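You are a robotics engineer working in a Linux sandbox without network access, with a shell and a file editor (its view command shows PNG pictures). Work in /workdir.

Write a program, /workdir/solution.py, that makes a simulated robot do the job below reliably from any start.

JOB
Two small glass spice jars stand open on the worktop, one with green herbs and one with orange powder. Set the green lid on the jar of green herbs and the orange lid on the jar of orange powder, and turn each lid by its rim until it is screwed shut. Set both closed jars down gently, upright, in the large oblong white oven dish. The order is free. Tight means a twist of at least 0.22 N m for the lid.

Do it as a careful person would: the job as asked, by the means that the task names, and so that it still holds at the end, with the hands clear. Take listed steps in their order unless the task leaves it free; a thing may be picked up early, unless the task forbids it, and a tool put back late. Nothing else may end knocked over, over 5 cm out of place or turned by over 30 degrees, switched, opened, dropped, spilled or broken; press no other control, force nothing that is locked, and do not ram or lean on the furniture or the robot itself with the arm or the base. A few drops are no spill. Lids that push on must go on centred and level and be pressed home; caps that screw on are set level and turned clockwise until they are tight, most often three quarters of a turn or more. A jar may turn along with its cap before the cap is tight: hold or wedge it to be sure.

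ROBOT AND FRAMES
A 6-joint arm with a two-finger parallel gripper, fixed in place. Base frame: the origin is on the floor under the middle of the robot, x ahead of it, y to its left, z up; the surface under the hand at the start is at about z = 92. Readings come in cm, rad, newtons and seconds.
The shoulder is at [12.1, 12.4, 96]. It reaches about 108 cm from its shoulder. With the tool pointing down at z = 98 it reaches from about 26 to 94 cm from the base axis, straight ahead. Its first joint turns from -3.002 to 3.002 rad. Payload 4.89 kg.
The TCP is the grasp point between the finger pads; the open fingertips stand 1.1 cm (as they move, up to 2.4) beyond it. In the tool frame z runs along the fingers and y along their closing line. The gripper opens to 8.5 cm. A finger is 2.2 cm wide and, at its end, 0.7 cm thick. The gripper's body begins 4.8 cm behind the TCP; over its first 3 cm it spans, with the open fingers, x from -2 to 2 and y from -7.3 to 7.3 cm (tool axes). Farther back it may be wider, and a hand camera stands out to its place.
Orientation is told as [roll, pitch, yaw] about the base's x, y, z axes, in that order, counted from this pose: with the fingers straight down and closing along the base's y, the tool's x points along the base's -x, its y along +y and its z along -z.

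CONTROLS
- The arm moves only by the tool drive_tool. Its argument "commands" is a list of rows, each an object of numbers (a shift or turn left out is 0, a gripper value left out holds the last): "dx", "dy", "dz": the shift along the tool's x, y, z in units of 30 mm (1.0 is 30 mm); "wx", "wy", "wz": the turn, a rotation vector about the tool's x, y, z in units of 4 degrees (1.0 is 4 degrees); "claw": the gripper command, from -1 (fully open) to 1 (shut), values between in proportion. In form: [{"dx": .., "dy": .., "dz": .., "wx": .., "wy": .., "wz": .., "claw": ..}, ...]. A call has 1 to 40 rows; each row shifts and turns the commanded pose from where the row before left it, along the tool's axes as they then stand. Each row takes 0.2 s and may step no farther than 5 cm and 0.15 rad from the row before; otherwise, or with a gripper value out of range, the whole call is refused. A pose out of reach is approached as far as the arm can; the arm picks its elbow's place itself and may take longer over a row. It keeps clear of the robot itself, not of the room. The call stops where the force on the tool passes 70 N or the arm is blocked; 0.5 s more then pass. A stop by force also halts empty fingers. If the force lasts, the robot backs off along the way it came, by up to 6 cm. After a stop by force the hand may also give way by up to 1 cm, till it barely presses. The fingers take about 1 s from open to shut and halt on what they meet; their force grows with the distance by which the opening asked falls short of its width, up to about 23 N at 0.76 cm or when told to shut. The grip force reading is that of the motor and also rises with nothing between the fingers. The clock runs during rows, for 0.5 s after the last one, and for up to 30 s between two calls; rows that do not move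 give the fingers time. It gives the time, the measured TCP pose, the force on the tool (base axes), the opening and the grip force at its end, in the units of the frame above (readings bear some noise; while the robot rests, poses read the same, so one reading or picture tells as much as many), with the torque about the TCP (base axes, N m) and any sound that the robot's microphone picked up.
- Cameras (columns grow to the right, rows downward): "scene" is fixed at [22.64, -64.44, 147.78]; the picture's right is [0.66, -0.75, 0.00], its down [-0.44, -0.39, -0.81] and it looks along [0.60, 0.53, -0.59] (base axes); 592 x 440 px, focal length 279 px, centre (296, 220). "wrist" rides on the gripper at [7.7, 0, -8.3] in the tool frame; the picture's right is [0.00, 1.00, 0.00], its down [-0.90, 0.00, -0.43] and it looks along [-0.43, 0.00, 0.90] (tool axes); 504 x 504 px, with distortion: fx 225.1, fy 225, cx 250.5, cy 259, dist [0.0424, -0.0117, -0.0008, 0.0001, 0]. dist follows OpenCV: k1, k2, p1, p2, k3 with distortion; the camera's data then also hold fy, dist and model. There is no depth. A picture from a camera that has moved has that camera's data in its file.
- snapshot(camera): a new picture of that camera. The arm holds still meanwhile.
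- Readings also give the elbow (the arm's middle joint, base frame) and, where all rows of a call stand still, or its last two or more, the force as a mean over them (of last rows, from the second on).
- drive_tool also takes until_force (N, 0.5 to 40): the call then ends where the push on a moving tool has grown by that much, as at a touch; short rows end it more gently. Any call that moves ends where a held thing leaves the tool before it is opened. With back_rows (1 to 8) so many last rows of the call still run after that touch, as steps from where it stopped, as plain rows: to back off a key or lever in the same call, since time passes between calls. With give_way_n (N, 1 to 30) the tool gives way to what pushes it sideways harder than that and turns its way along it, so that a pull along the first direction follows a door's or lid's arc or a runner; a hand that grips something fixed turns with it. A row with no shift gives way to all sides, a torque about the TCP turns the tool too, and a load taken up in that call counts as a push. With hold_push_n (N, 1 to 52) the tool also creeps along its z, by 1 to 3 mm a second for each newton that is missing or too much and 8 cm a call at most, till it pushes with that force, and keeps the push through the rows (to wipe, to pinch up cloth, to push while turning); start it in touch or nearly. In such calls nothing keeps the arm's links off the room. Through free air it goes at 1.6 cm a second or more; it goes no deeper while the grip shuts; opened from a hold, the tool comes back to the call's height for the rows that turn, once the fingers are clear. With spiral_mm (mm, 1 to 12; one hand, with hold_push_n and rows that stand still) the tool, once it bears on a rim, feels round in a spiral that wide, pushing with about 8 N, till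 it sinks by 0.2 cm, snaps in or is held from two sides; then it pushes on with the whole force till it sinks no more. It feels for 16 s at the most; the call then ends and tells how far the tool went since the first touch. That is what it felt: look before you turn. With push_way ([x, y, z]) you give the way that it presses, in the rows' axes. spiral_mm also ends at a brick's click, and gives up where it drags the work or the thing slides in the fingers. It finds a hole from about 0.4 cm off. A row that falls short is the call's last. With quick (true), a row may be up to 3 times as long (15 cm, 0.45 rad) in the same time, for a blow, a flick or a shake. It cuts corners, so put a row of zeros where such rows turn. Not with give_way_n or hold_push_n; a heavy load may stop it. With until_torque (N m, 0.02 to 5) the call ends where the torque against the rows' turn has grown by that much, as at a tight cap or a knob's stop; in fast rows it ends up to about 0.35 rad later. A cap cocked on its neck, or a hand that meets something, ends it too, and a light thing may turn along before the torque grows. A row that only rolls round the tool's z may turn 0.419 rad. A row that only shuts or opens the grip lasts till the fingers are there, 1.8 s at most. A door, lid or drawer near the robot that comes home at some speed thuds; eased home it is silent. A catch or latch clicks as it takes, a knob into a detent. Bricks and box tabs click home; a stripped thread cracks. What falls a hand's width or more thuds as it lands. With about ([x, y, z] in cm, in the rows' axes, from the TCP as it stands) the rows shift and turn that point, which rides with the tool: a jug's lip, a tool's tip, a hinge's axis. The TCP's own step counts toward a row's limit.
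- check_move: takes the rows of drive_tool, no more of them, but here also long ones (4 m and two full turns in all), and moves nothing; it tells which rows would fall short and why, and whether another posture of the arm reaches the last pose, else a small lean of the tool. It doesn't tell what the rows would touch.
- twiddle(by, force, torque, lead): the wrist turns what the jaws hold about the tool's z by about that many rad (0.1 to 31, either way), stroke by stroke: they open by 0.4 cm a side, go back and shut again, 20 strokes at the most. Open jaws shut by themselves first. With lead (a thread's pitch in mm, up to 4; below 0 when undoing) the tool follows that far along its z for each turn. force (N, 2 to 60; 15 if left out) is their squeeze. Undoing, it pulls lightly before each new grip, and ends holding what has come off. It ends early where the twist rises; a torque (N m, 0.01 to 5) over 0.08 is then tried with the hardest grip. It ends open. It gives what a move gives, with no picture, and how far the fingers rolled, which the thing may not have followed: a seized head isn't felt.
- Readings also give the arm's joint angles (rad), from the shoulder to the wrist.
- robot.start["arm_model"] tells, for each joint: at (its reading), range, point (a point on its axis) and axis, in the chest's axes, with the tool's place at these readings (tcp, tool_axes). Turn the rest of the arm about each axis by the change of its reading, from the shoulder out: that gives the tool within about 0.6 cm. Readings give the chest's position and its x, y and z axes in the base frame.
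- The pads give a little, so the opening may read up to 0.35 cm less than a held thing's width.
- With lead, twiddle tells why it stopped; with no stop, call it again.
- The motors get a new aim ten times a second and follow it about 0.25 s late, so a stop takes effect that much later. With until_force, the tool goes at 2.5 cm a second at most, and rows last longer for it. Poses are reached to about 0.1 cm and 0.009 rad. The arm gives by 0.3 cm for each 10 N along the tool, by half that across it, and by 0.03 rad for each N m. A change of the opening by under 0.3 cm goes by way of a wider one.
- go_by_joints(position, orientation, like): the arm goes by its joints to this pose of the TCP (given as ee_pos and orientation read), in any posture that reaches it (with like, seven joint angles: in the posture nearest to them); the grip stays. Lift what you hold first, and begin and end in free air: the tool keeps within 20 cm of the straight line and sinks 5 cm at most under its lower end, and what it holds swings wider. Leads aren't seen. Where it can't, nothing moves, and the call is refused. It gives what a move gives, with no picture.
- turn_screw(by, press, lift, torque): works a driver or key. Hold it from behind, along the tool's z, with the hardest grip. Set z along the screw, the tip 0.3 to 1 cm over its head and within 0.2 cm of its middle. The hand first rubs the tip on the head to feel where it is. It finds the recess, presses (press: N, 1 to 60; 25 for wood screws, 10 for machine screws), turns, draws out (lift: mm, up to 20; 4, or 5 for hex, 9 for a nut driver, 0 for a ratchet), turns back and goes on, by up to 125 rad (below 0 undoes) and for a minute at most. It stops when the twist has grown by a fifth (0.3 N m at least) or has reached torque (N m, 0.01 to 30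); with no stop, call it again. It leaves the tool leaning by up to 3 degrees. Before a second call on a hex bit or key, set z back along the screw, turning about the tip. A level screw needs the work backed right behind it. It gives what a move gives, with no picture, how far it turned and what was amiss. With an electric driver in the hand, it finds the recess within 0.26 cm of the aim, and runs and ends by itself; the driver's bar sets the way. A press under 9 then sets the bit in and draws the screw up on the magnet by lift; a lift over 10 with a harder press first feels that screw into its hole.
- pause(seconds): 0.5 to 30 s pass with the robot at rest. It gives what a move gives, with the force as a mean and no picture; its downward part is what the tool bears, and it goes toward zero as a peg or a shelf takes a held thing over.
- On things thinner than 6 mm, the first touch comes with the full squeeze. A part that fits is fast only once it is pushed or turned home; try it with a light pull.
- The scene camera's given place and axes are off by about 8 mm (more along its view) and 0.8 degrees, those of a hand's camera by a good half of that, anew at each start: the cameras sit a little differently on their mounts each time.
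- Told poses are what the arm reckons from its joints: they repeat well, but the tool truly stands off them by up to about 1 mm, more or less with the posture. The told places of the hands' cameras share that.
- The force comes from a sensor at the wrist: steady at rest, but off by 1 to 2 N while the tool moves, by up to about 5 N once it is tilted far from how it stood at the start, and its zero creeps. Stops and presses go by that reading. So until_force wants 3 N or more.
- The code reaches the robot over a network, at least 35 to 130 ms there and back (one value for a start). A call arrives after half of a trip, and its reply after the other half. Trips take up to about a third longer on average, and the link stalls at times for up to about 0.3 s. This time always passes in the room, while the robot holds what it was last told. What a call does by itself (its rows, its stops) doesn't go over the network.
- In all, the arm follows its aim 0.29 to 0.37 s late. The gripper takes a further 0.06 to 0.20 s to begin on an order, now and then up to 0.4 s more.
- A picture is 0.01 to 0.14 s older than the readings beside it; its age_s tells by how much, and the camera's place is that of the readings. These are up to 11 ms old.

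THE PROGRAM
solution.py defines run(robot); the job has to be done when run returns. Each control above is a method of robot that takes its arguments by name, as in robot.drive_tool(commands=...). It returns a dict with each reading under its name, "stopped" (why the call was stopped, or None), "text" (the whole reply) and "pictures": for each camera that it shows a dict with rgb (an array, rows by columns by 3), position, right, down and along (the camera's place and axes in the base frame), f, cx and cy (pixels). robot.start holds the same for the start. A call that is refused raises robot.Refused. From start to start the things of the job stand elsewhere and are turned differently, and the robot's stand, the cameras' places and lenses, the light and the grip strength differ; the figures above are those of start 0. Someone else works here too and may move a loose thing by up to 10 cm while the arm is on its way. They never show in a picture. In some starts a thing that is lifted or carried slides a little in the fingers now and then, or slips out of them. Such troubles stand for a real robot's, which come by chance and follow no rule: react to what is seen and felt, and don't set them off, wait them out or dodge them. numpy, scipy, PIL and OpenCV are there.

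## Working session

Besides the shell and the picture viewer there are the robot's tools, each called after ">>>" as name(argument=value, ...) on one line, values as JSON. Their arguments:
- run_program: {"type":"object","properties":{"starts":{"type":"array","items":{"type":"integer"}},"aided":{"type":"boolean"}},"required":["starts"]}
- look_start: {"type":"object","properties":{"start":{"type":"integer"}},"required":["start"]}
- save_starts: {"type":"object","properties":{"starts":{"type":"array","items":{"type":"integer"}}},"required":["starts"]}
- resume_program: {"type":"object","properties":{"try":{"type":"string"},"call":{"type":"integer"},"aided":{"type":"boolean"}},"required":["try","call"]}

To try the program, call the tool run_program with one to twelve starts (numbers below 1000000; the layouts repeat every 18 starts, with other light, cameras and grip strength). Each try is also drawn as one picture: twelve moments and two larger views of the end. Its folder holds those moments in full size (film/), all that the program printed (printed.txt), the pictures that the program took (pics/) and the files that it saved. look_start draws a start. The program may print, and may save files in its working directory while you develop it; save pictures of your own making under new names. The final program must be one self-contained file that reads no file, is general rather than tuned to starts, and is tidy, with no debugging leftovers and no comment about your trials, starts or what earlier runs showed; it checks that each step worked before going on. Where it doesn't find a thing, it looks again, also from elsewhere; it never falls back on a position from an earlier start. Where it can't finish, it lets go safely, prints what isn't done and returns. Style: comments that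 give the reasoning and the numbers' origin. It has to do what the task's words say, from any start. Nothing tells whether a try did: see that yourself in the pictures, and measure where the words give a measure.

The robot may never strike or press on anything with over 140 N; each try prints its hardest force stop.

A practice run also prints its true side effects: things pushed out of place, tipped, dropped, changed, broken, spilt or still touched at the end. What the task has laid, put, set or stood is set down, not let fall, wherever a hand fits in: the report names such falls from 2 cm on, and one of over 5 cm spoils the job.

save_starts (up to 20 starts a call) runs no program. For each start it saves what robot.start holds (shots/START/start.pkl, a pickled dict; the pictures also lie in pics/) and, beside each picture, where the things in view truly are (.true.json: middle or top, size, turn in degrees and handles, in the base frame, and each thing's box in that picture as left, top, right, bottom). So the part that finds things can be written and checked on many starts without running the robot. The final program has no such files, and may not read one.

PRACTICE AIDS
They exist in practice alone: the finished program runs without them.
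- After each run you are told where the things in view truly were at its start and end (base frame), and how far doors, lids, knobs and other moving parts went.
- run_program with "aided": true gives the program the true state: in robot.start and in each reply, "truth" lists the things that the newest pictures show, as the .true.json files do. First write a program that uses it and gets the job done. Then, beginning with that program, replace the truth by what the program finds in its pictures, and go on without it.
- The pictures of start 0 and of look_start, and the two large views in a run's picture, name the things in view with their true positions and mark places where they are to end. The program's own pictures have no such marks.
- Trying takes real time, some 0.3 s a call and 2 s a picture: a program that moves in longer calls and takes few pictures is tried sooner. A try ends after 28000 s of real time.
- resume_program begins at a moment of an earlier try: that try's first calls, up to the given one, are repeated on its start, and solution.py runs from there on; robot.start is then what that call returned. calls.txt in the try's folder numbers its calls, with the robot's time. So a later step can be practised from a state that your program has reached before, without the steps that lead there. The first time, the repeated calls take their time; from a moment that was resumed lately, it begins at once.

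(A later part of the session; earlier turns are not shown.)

```bash
cd /workdir && wc -l src.py && sed -n 1,330p src.py
```

```text
1488 src.py
"""Screw the lids on two spice jars and stand both jars in the oven dish.

The hand camera surveys the worktop, and the wood grain in its pictures corrects its mount.
Each thing is looked at again from close by before it is touched. A lid is seated by touch, run
down and tightened while the hand presses the jar on the worktop; where that holds too little,
the jar is braced on the dish as well. What slips from the fingers is found and set upright.

Units are cm, rad, N and N m, in the base frame unless a comment says otherwise.
"""
import itertools
from dataclasses import dataclass, field, replace

import cv2
import numpy as np
from scipy import ndimage
from scipy.optimize import least_squares, minimize
from scipy.spatial import cKDTree
from scipy.spatial.transform import Rotation

UP = np.array([0.0, 0.0, 1.0])
ANY_WAY, LEVEL_WAYS = np.eye(3), np.eye(3)[:2]

# ---- The things, as measured ---------------------------------------------------------------
TABLE = 92.0
LID_RADIUS, LID_HEIGHT = 1.95, 1.8
JAR_RADIUS, JAR_HEIGHT = 2.15, 10.0
FILL_LEVEL = 6.5        # above the foot: here the contents show all round, over the label
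BORE_RADIUS = 1.4       # the disc of contents that is seen through the neck
SEATED = 9.8            # above the foot: the middle of a lid that rests on the thread's start
CLOSED = 9.5            # the same after three quarters of a turn
RIM_STEP = 1.1          # a lid that stands on the glass rim is this much higher than a seated one
PITCH = 0.4
JAR_WEIGHT = 1.3
DISH_HALF = np.array([15.25, 11.0])     # outside of the rim, without the handles
DISH_HANDLE = 17.5
DISH_RIM, DISH_FLOOR = TABLE + 6.0, TABLE + 0.6
CLUTTER_TOP = TABLE + 13.0              # what isn't recognised is taken to be as tall as a jug
CLUTTER_OVERHANG = 5.0                  # and to have a handle that stands out over its foot

# Colours as directions in the plane of log(R/G) and log(G/B), counted from the worktop's own
# colour so that the light's cast drops out: from and to in degrees, and the least strength.
TINTS = {'orange lid': (25, 60, 0.33), 'orange powder': (60, 92, 0.35),
         'green herbs': (95, 132, 0.2), 'green lid': (132, 185, 0.26)}

# ---- The robot, from its description and arm_model -----------------------------------------
SHOULDER = np.array([6.0, 0.0, 96.0])   # on the first joint's axis
SIDE_OFFSET, WRIST_LINK, TOOL_LENGTH = 13.3, 10.0, 24.2
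SPAN = 81.0             # upper arm and forearm make 81.7; the elbow is to stay a little bent
WORK_SPAN = 79.5        # more bend where the hand has to press and turn
ROLL_LIMIT = 2.95       # the last joint ends at 3.05
WOUND_BACK = -2.6       # from here one clockwise stroke gives over three quarters of a turn
CAMERA_ARM = 7.7        # the hand camera stands this far out along the tool's x
FULL_OPENING = 8.5
TIP, PAD_HALF = 2.26, 1.1   # fingertips beyond the TCP at a jar's width; half a pad's width
PINCH = 1.3             # things are held this far beyond the TCP, near the pads' ends
PAD_GIVE = 0.35         # the opening reads up to this much less than what is held
DEEP_SLIDE = 4.0        # from a jar's middle to its lid
TOUCH = 4.0             # twice what the force reading is off by while the tool moves

TIGHT = 0.22
PROOF = TIGHT + 0.035   # a stop by torque goes by the reading's peaks, which stand out this far
MAX_PUSH = 42.0         # holds a jar against 0.29 N m; more would only strain the thread
STRONG_GRIP = 31.0      # from this grip force on, the pads pass on that much of a push


class Setback(Exception):
    """A step didn't work; the scene is looked at anew and the step is tried again."""


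class Stuck(Exception):
    """There is no point in trying this jar again."""


# ============================================================================================
# Geometry
# ============================================================================================

def unit(vector):
    return vector / np.linalg.norm(vector)


def heading(angle):
    """Level unit vectors at these angles about the vertical."""
    return np.stack([np.cos(angle), np.sin(angle), np.zeros_like(angle)], -1)


def at_height(point, z):
    return np.array([point[0], point[1], z])


def level_distance(a, b):
    return np.linalg.norm((a - b)[..., :2], axis=-1)


def bearing(point):
    return np.arctan2(point[1] - SHOULDER[1], point[0] - SHOULDER[0])


def wrap(angle):
    return (angle + np.pi) % (2 * np.pi) - np.pi


def grid(middle, reach, cell):
    """A level square of points round middle, indexed by x and y."""
    steps = np.arange(-reach, reach + cell / 2, cell)
    x, y = np.meshgrid(steps, steps, indexing='ij')
    return middle + np.stack([x, y, np.zeros_like(x)], -1)


def cylinder(centre, axis, radius, height, rings=2, count=48):
    """Points on rings of a cylinder, from end to end."""
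    across = unit(np.cross(axis, np.eye(3)[np.argmin(np.abs(axis))]))
    turn = np.linspace(0, 2 * np.pi, count, endpoint=False)[:, None]
    ring = radius * (np.cos(turn) * across + np.sin(turn) * np.cross(axis, across))
    return np.concatenate([centre + ring + s * axis
                           for s in np.linspace(-height / 2, height / 2, rings)])


@dataclass(frozen=True, eq=False)
class Pose:
    """A pose of the TCP with a level closing line. The yaw isn't wrapped, so that it also tells
    how far the wrist is wound. A lean below 0 points the fingers along the yaw's heading."""
    position: np.ndarray
    yaw: float
    lean: float = 0.0

    @property
    def axes(self):
        return tool_axes([0.0, self.lean, self.yaw])

    def at(self, z):
        return replace(self, position=at_height(self.position, z))

    def shifted(self, shift):
        return replace(self, position=self.position + shift)

    def line_to(self, goal, step, turn):
        """Poses up to goal, at most step and turn apart."""
        shift, spin, tip = goal.position - self.position, goal.yaw - self.yaw, goal.lean - self.lean
        count = int(np.ceil(max(np.linalg.norm(shift) / step, np.hypot(spin, tip) / turn, 1)))
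        return [Pose(self.position + s * shift, self.yaw + s * spin, self.lean + s * tip)
                for s in np.arange(1, count + 1) / count]

    def posture(self):
        """The span from shoulder to wrist, the last joint's angle and the two wrist housings."""
        axes = self.axes
        wrist = self.position - TOOL_LENGTH * axes[:, 2]
        radius = max(level_distance(wrist, SHOULDER), SIDE_OFFSET)
        swing = bearing(wrist) - np.arcsin(SIDE_OFFSET / radius)
        side = heading(swing + np.pi / 2)
        link = unit(np.cross(axes[:, 2], side))
        knuckle = wrist - WRIST_LINK * link
        forearm_end = knuckle - SIDE_OFFSET * side
        roll = np.arctan2(link @ axes[:, 1], -link @ axes[:, 0])
        roll += 2 * np.pi * round((swing - self.yaw - roll) / (2 * np.pi))
        return np.linalg.norm(forearm_end - SHOULDER), roll, [knuckle, forearm_end]

    def reachable(self, span=SPAN):
        needed, roll, _ = self.posture()
        return needed <= span and abs(roll) <= ROLL_LIMIT

    def pulled_in(self):
        """This pose, drawn toward the robot as far as the arm's length asks."""
        pose = self
        while pose.posture()[0] > SPAN and level_distance(pose.position, SHOULDER) > 30:
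            pose = pose.shifted(-0.25 * heading(bearing(pose.position)))
        return pose


def tool_axes(orientation):
    return Rotation.from_euler('xyz', orientation).as_matrix() * [-1, 1, -1]


def yaw_for_roll(point, roll):
    """The yaw at which an upright tool over point has its last joint at roll."""
    return bearing(point) - np.arcsin(SIDE_OFFSET / level_distance(point, SHOULDER)) - roll


def all_yaws(point):
    return yaw_for_roll(point, np.linspace(-2.8, 2.8, 29))


@dataclass(eq=False)
class Thing:
    """A lid or a jar. Its axis points to its top; its tint shows best at mark along that axis."""
    name: str
    tint: str
    radius: float
    height: float
    mark: float
    centre: np.ndarray = None
    axis: np.ndarray = field(default_factory=UP.copy)
    fallen: bool = False    # it has slipped, and where and how it lies is still to be seen

    @property
    def spot(self):
        return self.centre + self.mark * self.axis

    @property
    def tilt(self):
        return np.arccos(np.clip(self.axis[2], -1, 1))

    @property
    def half_extent(self):
        """How far it reaches above and below its centre."""
        return self.height / 2 * abs(self.axis[2]) + self.radius * np.sin(self.tilt)

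    def settle(self):
        """At rest on a level surface its axis is either upright or level."""
        self.axis = unit(self.axis * (UP if abs(self.axis[2]) > 0.7 else 1 - UP))

    def points(self):
        return cylinder(self.centre, self.axis, self.radius, self.height,
                        int(self.height) + 2, 16)


class Lid(Thing):
    def __init__(self, colour):
        super().__init__(f'{colour} lid', f'{colour} lid', LID_RADIUS, LID_HEIGHT, 0.0)
        self.top_known = True   # after a fall it isn't known which side is up


class Jar(Thing):
    def __init__(self, contents, lid):
        super().__init__(f'jar of {contents}', contents, JAR_RADIUS, JAR_HEIGHT,
                         FILL_LEVEL - JAR_HEIGHT / 2)
        self.contents, self.lid = contents, lid
        self.lidded = False     # its lid rests on it
        self.turned = 0.0       # how far the lid has been turned since it was seated
        self.closed = False     # the thread has bitten
        self.tightened = False  # all that can be done to tighten it has been done
        self.tight = False      # and the lid was felt to take the torque
        self.shoved = 0.0       # how far the dish has given way to it
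        self.placed = False     # it was set down in the dish, and didn't fall into it

    @property
    def lid_level(self):
        return CLOSED if self.closed else max(SEATED - PITCH * self.turned / (2 * np.pi), CLOSED)

    def count_lid(self, lidded):
        """Count the lid on top as part of the jar, which is then known by its colour, or not."""
        foot = self.centre - self.height / 2 * UP
        self.lidded = lidded
        self.tint, self.height, level = ((self.lid.tint, CLOSED + LID_HEIGHT / 2, CLOSED) if lidded
                                         else (self.contents, JAR_HEIGHT, FILL_LEVEL))
        self.centre, self.mark = foot + self.height / 2 * UP, level - self.height / 2
        self.lid.centre, self.lid.axis = foot + SEATED * UP, UP


@dataclass(eq=False)
class Dish:
    """The oven dish; u runs along it and v across it."""
    centre: np.ndarray
    angle: float

    def world(self, uv, z):
        uv = np.asarray(uv, float)
        return (at_height(self.centre, z) + uv[..., :1] * heading(self.angle)
                + uv[..., 1:] * heading(self.angle + np.pi / 2))

    def local(self, points):
        return (points - self.centre) @ heading(self.angle + np.array([0, np.pi / 2])).T

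    def covers(self, points, margin=0.0):
        return np.all(np.abs(self.local(points)) < DISH_HALF + margin, -1)

    def points(self):
        """Its walls, which flare by 1.5 cm from the floor to the rim, and its handles."""
        uv = grid(np.zeros(3), DISH_HANDLE, 0.5)[..., :2].reshape(-1, 2)
        inside = np.min(DISH_HALF - np.abs(uv), 1)
        wall = uv[(inside >= -0.25) & (inside < 1.1)]
        handles = uv[(np.abs(uv[:, 0]) > DISH_HALF[0]) & (np.abs(uv[:, 1]) < 7)]
        return np.concatenate([self.world(wall, z) for z in np.arange(DISH_RIM, TABLE, -1.5)]
                              + [self.world(handles, DISH_RIM)])


# ============================================================================================
# Seeing
# ============================================================================================

class View:
    """A picture of the hand camera. mount is shared by all views: the shift and the rotation
    vector, in the camera's axes, by which the camera truly stands off its told place."""

    def __init__(self, picture, mount):
        self.mount = mount
        self.told_place = np.array(picture['position'], float)
        self.told_axes = np.array([picture[key] for key in ('right', 'down', 'along')], float).T
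        self.focal = np.array([picture['f'], picture['fy']])
        self.middle = np.array([picture['cx'], picture['cy']]) - 0.5    # to pixel centres
        self.distortion = picture['dist']
        # Logarithms make shade and exposure an offset; the 10 tames the grain of dark pixels.
        rgb = cv2.GaussianBlur(np.asarray(picture['rgb'], np.float32), (0, 0), 0.7)
        self.log = np.log(rgb + 10)
        self.bright = self.log.mean(2)
        self.chroma = -np.diff(self.log, axis=2)
        self.clear = np.ones_like(self.bright)
        self.balance(grid(at_height(self.told_place, TABLE), 20, 1))

    def balance(self, table_points):
        """Count brightness and colour from the worktop's, and mask the hand, which is black."""
        seen = table_points[self.sample(self.clear, table_points) > 0.99]
        if len(seen) > 50:
            self.bright -= np.median(self.sample(self.bright, seen))
            self.chroma -= np.median(self.sample(self.chroma, seen), 0)
        black = (self.bright < -0.75) & (np.linalg.norm(self.chroma, axis=2) < 0.33)
        labels, _ = ndimage.label(ndimage.binary_opening(black, np.ones((3, 3))))
        hand = black & np.isin(labels, labels[-2][labels[-2] > 0])     # it enters from below
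        self.clear = 1 - cv2.dilate(np.float32(hand), np.ones((7, 7)))

    def hide(self, points):
        cv2.fillConvexPoly(self.clear, cv2.convexHull(np.int32(self.project(points))), 0)

    def camera(self, mount=None):
        mount = self.mount if mount is None else mount
        return (self.told_place + self.told_axes @ mount[:3],
                self.told_axes @ Rotation.from_rotvec(mount[3:]).as_matrix())

    def project(self, points):
        place, axes = self.camera()
        local = (points - place) @ axes
        x, y = (local[..., i] / np.maximum(local[..., 2], 0.01) for i in (0, 1))
        k1, k2, p1, p2, _ = self.distortion
        r2 = np.minimum(x * x + y * y, 3.0)     # the polynomial holds within the picture only
        scale = 1 + k1 * r2 + k2 * r2 * r2
        bent = np.stack([x * scale + 2 * p1 * x * y + p2 * (r2 + 2 * x * x),
                         y * scale + 2 * p2 * x * y + p1 * (r2 + 2 * y * y)], -1)
        return np.clip(bent * self.focal + self.middle, -2000, 2000)

    def sample(self, image, points):
```

```bash
cd /workdir && sed -n 330,760p src.py
```

```text
    def sample(self, image, points):
        """The image's values where these points appear, 0 outside of it."""
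        pixels = np.float32(self.project(points))
        if pixels.ndim == 2:
            return self.sample(image, points[None])[0]
        return cv2.remap(image, pixels, None, cv2.INTER_LINEAR)

    def mask(self, tint):
        low, high, strength = TINTS[tint]
        angle = np.degrees(np.arctan2(self.chroma[..., 1], self.chroma[..., 0])) % 360
        mask = ((angle >= low) & (angle < high) & (self.bright > -1.3)
                & (np.linalg.norm(self.chroma, axis=2) > strength))
        return np.float32(ndimage.binary_fill_holes(mask))     # glare may bleach a lid's top

    def grain(self, plane):
        """The fine texture on a grid of the worktop, 0 where the hand is in the way."""
        flat = self.sample(self.bright, plane)
        seen = cv2.erode(self.sample(self.clear, plane), np.ones((11, 11))) > 0.99
        return seen * (cv2.GaussianBlur(flat, (0, 0), 0.7) - cv2.GaussianBlur(flat, (0, 0), 3))


# All that the hand can look at, in cells of about one pixel's size from survey height.
MAP_MIDDLE, MAP_REACH, MAP_CELL = np.array([50.0, -15.0, TABLE]), 75, 0.25
MAP = grid(MAP_MIDDLE, MAP_REACH, MAP_CELL)
CELLS = MAP[::4, ::4]


def calibrate(views, mount):
    """Correct mount in place, till the worktop's grain falls on the same spots in all views."""
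    probes = np.float32(np.mgrid[10:len(MAP) - 10:10, 10:len(MAP) - 10:10].reshape(2, -1).T)

    def rays(view, cells):
        place, axes = view.camera()
        return view, (MAP[0, 0] + MAP_CELL * np.c_[cells[:, ::-1], np.zeros(len(cells))]
                      - place) @ axes

    def landing(view, directions, guess):
        place, axes = view.camera(guess)
        directions = directions @ axes.T
        return place[:2] + directions[:, :2] * (TABLE - place[2]) / directions[:, 2:]

    # The told mount may be off by 2 cm between two views; a second round works within 0.5 cm.
    for levels, slack in ((1, 8), (0, 2)):
        grains = [np.uint8(np.clip(128 + 800 * view.grain(MAP), 0, 255)) for view in views]
        matches = []
        for i, j in itertools.combinations(range(len(views)), 2):
            flow = dict(winSize=(19, 19), maxLevel=levels, minEigThreshold=1e-3)
            there, found, _ = cv2.calcOpticalFlowPyrLK(grains[i], grains[j], probes, None, **flow)
            back, returned, _ = cv2.calcOpticalFlowPyrLK(grains[j], grains[i], there, None, **flow)
            good = ((found & returned)[:, 0] > 0) & (np.linalg.norm(back - probes, axis=1) < 0.3)
            good &= np.linalg.norm(there - probes, axis=1) < slack
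            matches.append((rays(views[i], probes[good]), rays(views[j], there[good])))
        mount[:] = least_squares(
            lambda guess: np.concatenate([(landing(*a, guess) - landing(*b, guess)).ravel()
                                          for a, b in matches] + [0.1 * guess]),
            mount, loss='cauchy', f_scale=0.06, x_scale=[1, 1, 1, 0.02, 0.02, 0.02]).x


def bare_worktop(views):
    """Two masks on MAP, in 1 cm cells: where the views agree on a grain of the colour of wood,
    and where at least two of them have a free sight."""
    grains = [np.clip(view.grain(MAP), -0.04, 0.04) for view in views]
    power = [cv2.blur(grain * grain, (11, 11)) for grain in grains]
    agreement, pairs = np.zeros((2, *MAP.shape[:2]))
    for i, j in itertools.combinations(range(len(views)), 2):
        both = (grains[i] != 0) & (grains[j] != 0)
        agreement += both * (cv2.blur(grains[i] * grains[j], (11, 11))
                             / np.sqrt(np.abs(power[i] * power[j]) + 1e-12))
        pairs += both
    matched = cv2.blur(agreement, (7, 7)) > 0.3 * cv2.blur(pairs, (7, 7)) + 1e-6
    # White and grey things have a fifth less red to their blue than the wood has.
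    warmth = sum(view.sample(view.chroma.sum(2) * view.clear, MAP) for view in views)
    seen = sum(view.sample(view.clear, MAP) for view in views)
    wooden = cv2.blur(warmth / np.maximum(seen, 1), (9, 9)) > -0.14
    bare = ndimage.binary_opening(matched & wooden, np.ones((7, 7)))
    return bare[::4, ::4], pairs[::4, ::4] > 0


def vote(views, tint, around, reach, levels):
    """Where a patch of this tint and of a lid's size lies within reach of around, at one of the
    levels, by the agreement of the views; None if there is none."""
    masks = [view.mask(tint) * view.clear for view in views]
    planes = np.array([grid(at_height(around, z), reach, 0.4) for z in levels])
    scores = []
    for plane in planes:
        hits = sum(view.sample(mask, plane) for view, mask in zip(views, masks))
        seen = sum(view.sample(view.clear, plane) for view in views)
        share = hits / np.maximum(seen, (len(views) + 1) // 2)
        # A 2.8 cm square less a 9 cm one: a bowl of the same colour scores nothing.
        scores.append(cv2.blur(share, (7, 7)) - cv2.blur(share, (23, 23)))
    scores = np.array(scores) * (level_distance(planes, SHOULDER) < 102)    # the arm's reach
    if scores.max() < 0.25:
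        return None
    labels, _ = ndimage.label(scores > 0.8 * scores.max())
    return planes[labels == labels.flat[scores.argmax()]].mean(0)


def fit_lid(views, tint, centre, axis, leeway, tilt_leeway=0.0):
    """Fit a lid's outline to the patch of its tint in each view. The rows of leeway are the shifts
    by which the centre may stray. Gives the centre, the axis and the misfit in pixels."""
    directions = heading(np.linspace(0, 2 * np.pi, 24, endpoint=False))[:, :2].T

    def rims(middle, top):      # it is a little tapered, and its top edge is rounded
        return np.concatenate([cylinder(middle + level * top, top, radius, 0, 1)
                               for level, radius in ((-0.9, 1.92), (0.7, 1.88), (0.9, 1.7))])

    outlines = []
    for view in views:
        labels, _ = ndimage.label(ndimage.binary_opening(view.mask(tint), np.ones((2, 2))))
        expected = np.zeros(labels.shape, np.uint8)
        cv2.fillConvexPoly(expected, cv2.convexHull(np.int32(view.project(rims(centre, axis)))), 1)
        overlap = np.bincount(labels[expected > 0], minlength=2)[1:]
        if overlap.max() > 0.1 * expected.sum():
            pixels = np.argwhere(labels == overlap.argmax() + 1)[:, ::-1]
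            outlines.append((view, (pixels @ directions).max(0) + 0.3))
    if not outlines:
        return centre, axis, np.inf

    def placed(change):
        return centre + change[3:] @ leeway, unit(axis + change[:3] * tilt_leeway)

    def misses(change):
        points = rims(*placed(change))
        return np.concatenate([(view.project(points) @ directions).max(0) - extent
                               for view, extent in outlines])

    change = np.zeros(3 + len(leeway))
    for tolerance in (4.0, 1.0):    # the second round disregards what is hidden or merged
        change = least_squares(lambda c: np.r_[tolerance * np.arctan(misses(c) / tolerance), c],
                               change).x
    return *placed(change), np.median(np.abs(misses(change)))


def fit_bore(view, tint, spot):
    """The middle of the contents' disc, seen from above through the neck; None if not round."""
    low, high, _ = TINTS[tint]
    strength = view.chroma @ np.float32(heading(np.radians(low + high) / 2)[:2])
    spokes = heading(np.linspace(0, 2 * np.pi, 48, endpoint=False))
    radii = np.arange(0.4, 2.2, 0.02)
    for _ in range(4):
        profiles = view.sample(strength, spot + spokes[:, None] * radii[:, None])
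        halfway = (np.median(profiles[:, :10]) + np.median(profiles.min(1))) / 2
        edges = radii[np.argmax(profiles < halfway, 1)]
        fit = least_squares(lambda c: spokes[:, :2] @ c[:2] + c[2] - edges, [0, 0, BORE_RADIUS],
                            loss='cauchy', f_scale=0.05)
        spot = spot + at_height(fit.x, 0)
    return spot if abs(fit.x[2] - BORE_RADIUS) < 0.2 and np.median(np.abs(fit.fun)) < 0.06 else None


def rim_contrast(views, dish):
    """How much brighter the views are just inside the dish's outline than just outside it, from
    -1 to 1, and how many points of the outline they show."""
    sides = ([((u, s * DISH_HALF[1]), (0, s)) for u in np.arange(-12, 13) for s in (-1, 1)]
             + [((s * DISH_HANDLE, v), (s, 0)) for v in np.arange(-4, 4.1, 0.5) for s in (-1, 1)])
    edge, outward = np.array(sides, float).transpose(1, 0, 2)
    pairs = dish.world([edge - 0.3 * outward, edge + 0.3 * outward], DISH_RIM - 0.1)
    total = count = 0.0
    for view in views:
        inner, outer = view.sample(view.bright, pairs)
        seen = view.sample(view.clear, pairs).min(0)
        total += seen @ np.tanh((inner - outer) / 0.25)
        count += seen.sum()
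    return total / max(count, 1), count


def find_dish(views):
    """The dish, by a white oblong of its size with a sharp rim; None if there is none."""
    plane = CELLS + (DISH_RIM - 1 - TABLE) * UP
    white = seen = 0
    for view in views:
        # Porcelain is brighter than wood and, even in the shade, less red.
        whiteness = np.clip((view.bright - 3 * view.chroma[..., 0] - 0.25) / 0.15, -1, 1)
        white = white + view.sample(whiteness * view.clear, plane)
        seen = seen + view.sample(view.clear, plane)
    white = np.float32(white / np.maximum(seen, 1))
    patch, guesses = grid(np.zeros(3), 22, 1), []
    for angle in np.radians(np.arange(0, 180, 6)):
        shape = Dish(np.zeros(3), angle)
        template = np.float32(2 * shape.covers(patch) - 1) * shape.covers(patch, 5)
        score = cv2.filter2D(white, -1, template, borderType=cv2.BORDER_CONSTANT)
        guesses.append((score.max(), angle, plane.reshape(-1, 3)[score.argmax()]))
    _, angle, centre = max(guesses, key=lambda guess: guess[0])

    def placed(change):     # the turn is counted in cm at the handles
        return Dish(Dish(centre, angle).world(change[:2], 0), angle + change[2] / DISH_HANDLE)

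    def cost(change):
        return -rim_contrast(views, placed(change))[0]

    # The white patch is vaguest along the dish, where the handles blur its ends.
    along, across = np.arange(-4.8, 4.9, 0.6), np.arange(-1.8, 1.9, 0.6)
    start = np.array(min(itertools.product(along, across, across), key=cost))
    simplex = start + np.r_[np.zeros((1, 3)), 0.4 * np.eye(3)]
    best = minimize(cost, start, method='Nelder-Mead',
                    options=dict(initial_simplex=simplex, xatol=0.02))
    return placed(best.x) if -best.fun > 0.55 else None


def clutter_and_room(bare, seen):
    """Points that fill whatever else stands on the worktop, and the points of the worktop that
    lie 6 cm or more within its edges."""
    # A round part of the map is used, lest its border be taken for an edge of the worktop.
    wood = CELLS[bare & (level_distance(CELLS, MAP_MIDDLE) < MAP_REACH)]

    def edge(angle):
        """The straight line across this heading that has most wood before it and least beyond:
        about how long it is, and how far the cells lie within it."""
        along = (wood - MAP_MIDDLE) @ heading(angle)
        counts, bounds = np.histogram(along, np.arange(-MAP_REACH, MAP_REACH + 7))
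        bands = np.convolve(counts, np.ones(3) / 3, 'valid')
        length = bands[:-3] - 2 * bands[3:]
        return length.max(), bounds[length.argmax() + 3] - (CELLS - MAP_MIDDLE) @ heading(angle)

    # The worktop's edges are square to each other, and beyond them is the floor. A side that
    # shows over less than 25 cm is hidden or out of sight.
    sides = max(([edge(angle) for angle in np.radians(np.arange(first, 360, 90))]
                 for first in range(90)), key=lambda edges: sum(e[0] for e in edges))
    inside = np.min([np.where(length > 25, depth, np.inf) for length, depth in sides], 0)
    foreign = ndimage.binary_opening((inside > 1) & seen & ~bare, np.ones((4, 4)))
    foreign = CELLS[ndimage.distance_transform_edt(~foreign) <= CLUTTER_OVERHANG]
    columns = [foreign + (z - TABLE) * UP for z in np.arange(CLUTTER_TOP, TABLE, -2.0)]
    return np.concatenate(columns), CELLS[(inside > 6) & ndimage.binary_dilation(bare, None, 4)]


# ============================================================================================
# Moving
# ============================================================================================

@dataclass(eq=False)
class Grasp:
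    """How a thing sits in the fingers: its centre in the tool's axes, and its pitch about the
    closing line less the tool's lean."""
    thing: Thing
    offset: np.ndarray
    tilt: float
    firm: bool = True       # False once it has slid by more than can be gauged

    def centre(self, pose):
        return pose.position + pose.axes @ self.offset

    def axis(self, pose):
        pitch = pose.lean + self.tilt
        return np.sin(pitch) * heading(pose.yaw) + np.cos(pitch) * UP

    def pose(self, centre, yaw, pitch=0.0):
        """The tool's pose that brings the thing to this centre and pitch."""
        pose = Pose(centre, yaw, wrap(pitch - self.tilt))
        return pose.shifted(-pose.axes @ self.offset)


class Arm:
    def __init__(self, robot):
        self.robot, self.reading, self.grasp = robot, robot.start, None
        self.twist_zero = 0.0

    @property
    def pose(self):
        _, lean, yaw = self.reading['orientation']
        yaw += 2 * np.pi * round((self.reading['joint angles'][0] - self.roll - yaw) / (2 * np.pi))
        return Pose(np.array(self.reading['ee_pos'], float), yaw, lean)

    @property
    def roll(self):
        return self.reading['joint angles'][-1]

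    @property
    def opening(self):
        return self.reading['opening']

    @property
    def squeeze(self):
        return self.reading['finger_force']

    @property
    def twist(self):
        """The torque against a clockwise turn of the upright hand."""
        return self.reading['moment'][2] - self.twist_zero

    def drive(self, rows, **options):
        """Run rows; True if the force or torque that was asked for ended them."""
        try:
            self.reading = self.robot.drive_tool(commands=rows, **options)
        except self.robot.Refused as refusal:
            raise Setback(f'a move was refused: {refusal}') from refusal
        if self.squeeze < 1 and abs(self.pose.lean) < 0.05:     # the sensor's zero creeps
            self.twist_zero += self.twist / 4
        if self.grasp:
            thing = self.grasp.thing
            thing.centre, thing.axis = self.grasp.centre(self.pose), self.grasp.axis(self.pose)
            if self.opening < thing.radius or 'left the tool' in (self.reading['stopped'] or ''):
                self.grasp, thing.fallen = None, True
                raise Setback(f'the {thing.name} slipped out of the fingers')
            if self.grasp.firm and self.opening < 2 * thing.radius - PAD_GIVE:
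                self.mistrust()
        if self.reading['stopped'] and not {'until_force', 'until_torque'} & set(options):
            raise Setback(f"the arm was stopped: {self.reading['stopped']}")
        return bool(self.reading['stopped'])

    def slid(self, distance):
        """Note that the held thing sits this much lower in the fingers than was thought."""
        self.grasp.offset = self.grasp.offset - self.pose.axes.T @ (distance * UP)

    def mistrust(self):
        """The held thing has slid far down. Till it is set down, it is taken to hang by its top."""
        self.slid(DEEP_SLIDE)
        self.grasp.firm = False
        raise Setback(f'the {self.grasp.thing.name} has slid in the fingers')

    def move(self, goal, step=None, via=(), **options):
        """Go to goal in straight lines, by step a row: 20 cm/s with empty fingers, else 12."""
        path = [self.pose]
        for corner in (*via, goal):
            path += path[-1].line_to(corner, step or (2.5 if self.grasp else 4.0), 0.12)
        for first in range(1, len(path), 40):
            position, axes = self.pose.position, tool_axes(self.reading['orientation'])
            rows = []
            for pose in path[first:first + 40]:
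                shift = axes.T @ (pose.position - position) / 3
                turn = np.degrees(Rotation.from_matrix(axes.T @ pose.axes).as_rotvec()) / 4
                rows.append(dict(zip(('dx', 'dy', 'dz', 'wx', 'wy', 'wz'),
                                     np.r_[shift, turn].tolist())))
                position, axes = pose.position, pose.axes
            if self.drive(rows, **options):
                return True
        return False

    def feel(self, goal):
        """Creep toward goal; True on a touch. At 0.75 cm/s the arm's lag adds some 7 N."""
        return self.move(goal, 0.15, until_force=TOUCH)

    def approach(self, goal):
        """Go to goal through what should be free air, and back off if it isn't."""
        start = self.pose
        if self.move(goal, 0.5, until_force=1.5 * TOUCH):
            self.move(start)
            raise Setback('something was in the way')

    def weigh(self, pose, times=3):
        """The mean load on the hand at pose. The sensor's zero differs by up to 1 N between a rise
        and a descent, and by 0.3 N from one descent to the next, so the hand comes down anew for
        each reading."""
        loads = []
        for _ in range(times):
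            self.move(pose.shifted(0.6 * UP), 1.0)
            self.move(pose, 0.3)
            self.drive([{}] * 4)
            loads.append(-self.reading['mean force'][2])
        return np.mean(loads)

    def bears_jar(self, pose, before, expected):
        """Whether the load at pose is a jar's weight more than before. One reading is enough
        to confirm what is expected; it takes four clear ones to refute it."""
        if (self.weigh(pose, 1) - before > JAR_WEIGHT / 2) == expected:
            return expected
        return self.weigh(pose, 4) - before > JAR_WEIGHT * (1 / 3 if expected else 2 / 3)

    def open(self, width):
        self.grasp = None
        if abs(self.opening - width) > 0.2:
            self.drive([{'claw': 1 - 2 * width / FULL_OPENING}])

    def grip(self, radius):
        """Shut the fingers on something round, which is up to 0.4 cm wider if it leans."""
        self.drive([{'claw': 1.0}])
        if not -PAD_GIVE < self.opening - 2 * radius < 0.45:
            raise Setback(f'the fingers closed to {self.opening:.1f} cm, not {2 * radius:.1f}')

    def balls(self, pose, opening):
        """Centres and radii of balls round the wrist, the hand, its camera and what it holds.
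        The first two are the pads' ends."""
        half = opening / 2
        local = [(0, side * y, z, r) for y, z, r in (
            (half + 0.3, PINCH, 1.1), (half + 0.7, -0.8, 1.4), (half + 1.7, -3.2, 1.7),
            (5.4, -6.3, 2.0)) for side in (-1, 1)]
        local += [(0, 0, -8, 3.8), (0, 0, -13, 4), (0, 0, -19, 4.5), (0, 0, -TOOL_LENGTH, 6),
                  (-4.8, 0, -11, 2.3)] + [(CAMERA_ARM, y, -9, 2) for y in (-2, 2)]
        local = np.array(local)
        centres = [pose.position + local[:, :3] @ pose.axes.T, pose.posture()[2]]
        radii = [local[:, 3], [6.5, 6.5]]
        if self.grasp:
            thing = self.grasp.thing
            centres.append(cylinder(self.grasp.centre(pose), self.grasp.axis(pose),
                                    thing.radius, thing.height, 4, 8))
            radii.append(np.zeros(32))
        return np.concatenate(centres), np.concatenate(radii)


# ============================================================================================
# The job
# ============================================================================================

# Survey stations as distance and bearing from the shoulder, and yaw less bearing. The camera's
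# wide side lies along the arm; looking both ways across it shows the mount's error twice over.
SURVEY = [(64, 0.15, -1.4), (68, -0.2, -1.4), (64, -0.6, -1.4), (66, -0.45, 0.0),
          (64, -0.95, 1.4), (68, -0.6, 1.4), (64, -0.25, 1.4)]
WIDER_SURVEY = [(62, 0.3, 1.4), (55, 0.7, 0.7), (42, 0.0, 0.0), (42, -0.8, 0.0),
                (58, -1.4, -0.7), (62, -1.0, -1.4)]
SURVEY_HEIGHT = TABLE + 32
SEARCH_HEIGHT = TABLE + 26
CLOSE_HEIGHT = TABLE + 15.2     # the fingertips, or a held lid, just clear all that stands about
MARGIN = 2.0                    # round the moving hand; it also covers a slide in the fingers
HOVER = MARGIN + 0.5            # under what is carried: more than a slide that goes unnoticed
SPARE = 2.4                     # the fingers open by this much more than a thing is wide
REGRIP_OPENING = 2 * LID_RADIUS + 1.6
MAX_LEAN = np.radians(50)       # beyond this the hand's camera or its body meets the worktop

# A lid drops over the neck within about 0.1 cm; these shifts cover 0.4 cm round the first try.
HOPS = [np.zeros(3)] + [radius * heading(angle) for radius, count in ((0.15, 6), (0.3, 10))
                        for angle in np.linspace(0, 2 * np.pi, count, endpoint=False)]

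# Strokes as the push, in shares of the grip force, degrees a row, and rows. The worktop holds a
# jar against 0.0068 N m for each N of push, and the pads pass on about 1.4 times the grip force.
# Short brisk strokes take a lid further than a steady turn under the same push.
BRISK_STROKES = [(share, 23, 2) for share in (1.1, 1.25, 1.3, 1.4, 1.45)]
BRACED_STROKES = [(1.3, 23, 2), (1.4, 23, 2), (1.35, 12, 8), (1.45, 23, 2)]
PROVING_STROKE = (1.35, 6, 10)
CLING = (0.35, 0.85)    # with the pads sunk this far, a lid's top edge is near their middle
SHOVE = 0.15            # the arm gives this much for 10 N across: it keeps the dish at its slide
DISH_SHIFT = 1.3        # for each jar; the dish has to end within 5 cm of its place


class Job:
    def __init__(self, robot):
        self.robot, self.arm = robot, Arm(robot)
        self.mount = np.zeros(6)
        self.camera_offset = np.array([CAMERA_ARM, 0.0, 0.0])
        self.jars = [Jar('orange powder', Lid('orange')), Jar('green herbs', Lid('green'))]
        self.dish = None
        self.clutter = self.room = np.empty((0, 3))
        self.blocked = []       # places where something unseen was in the way
```

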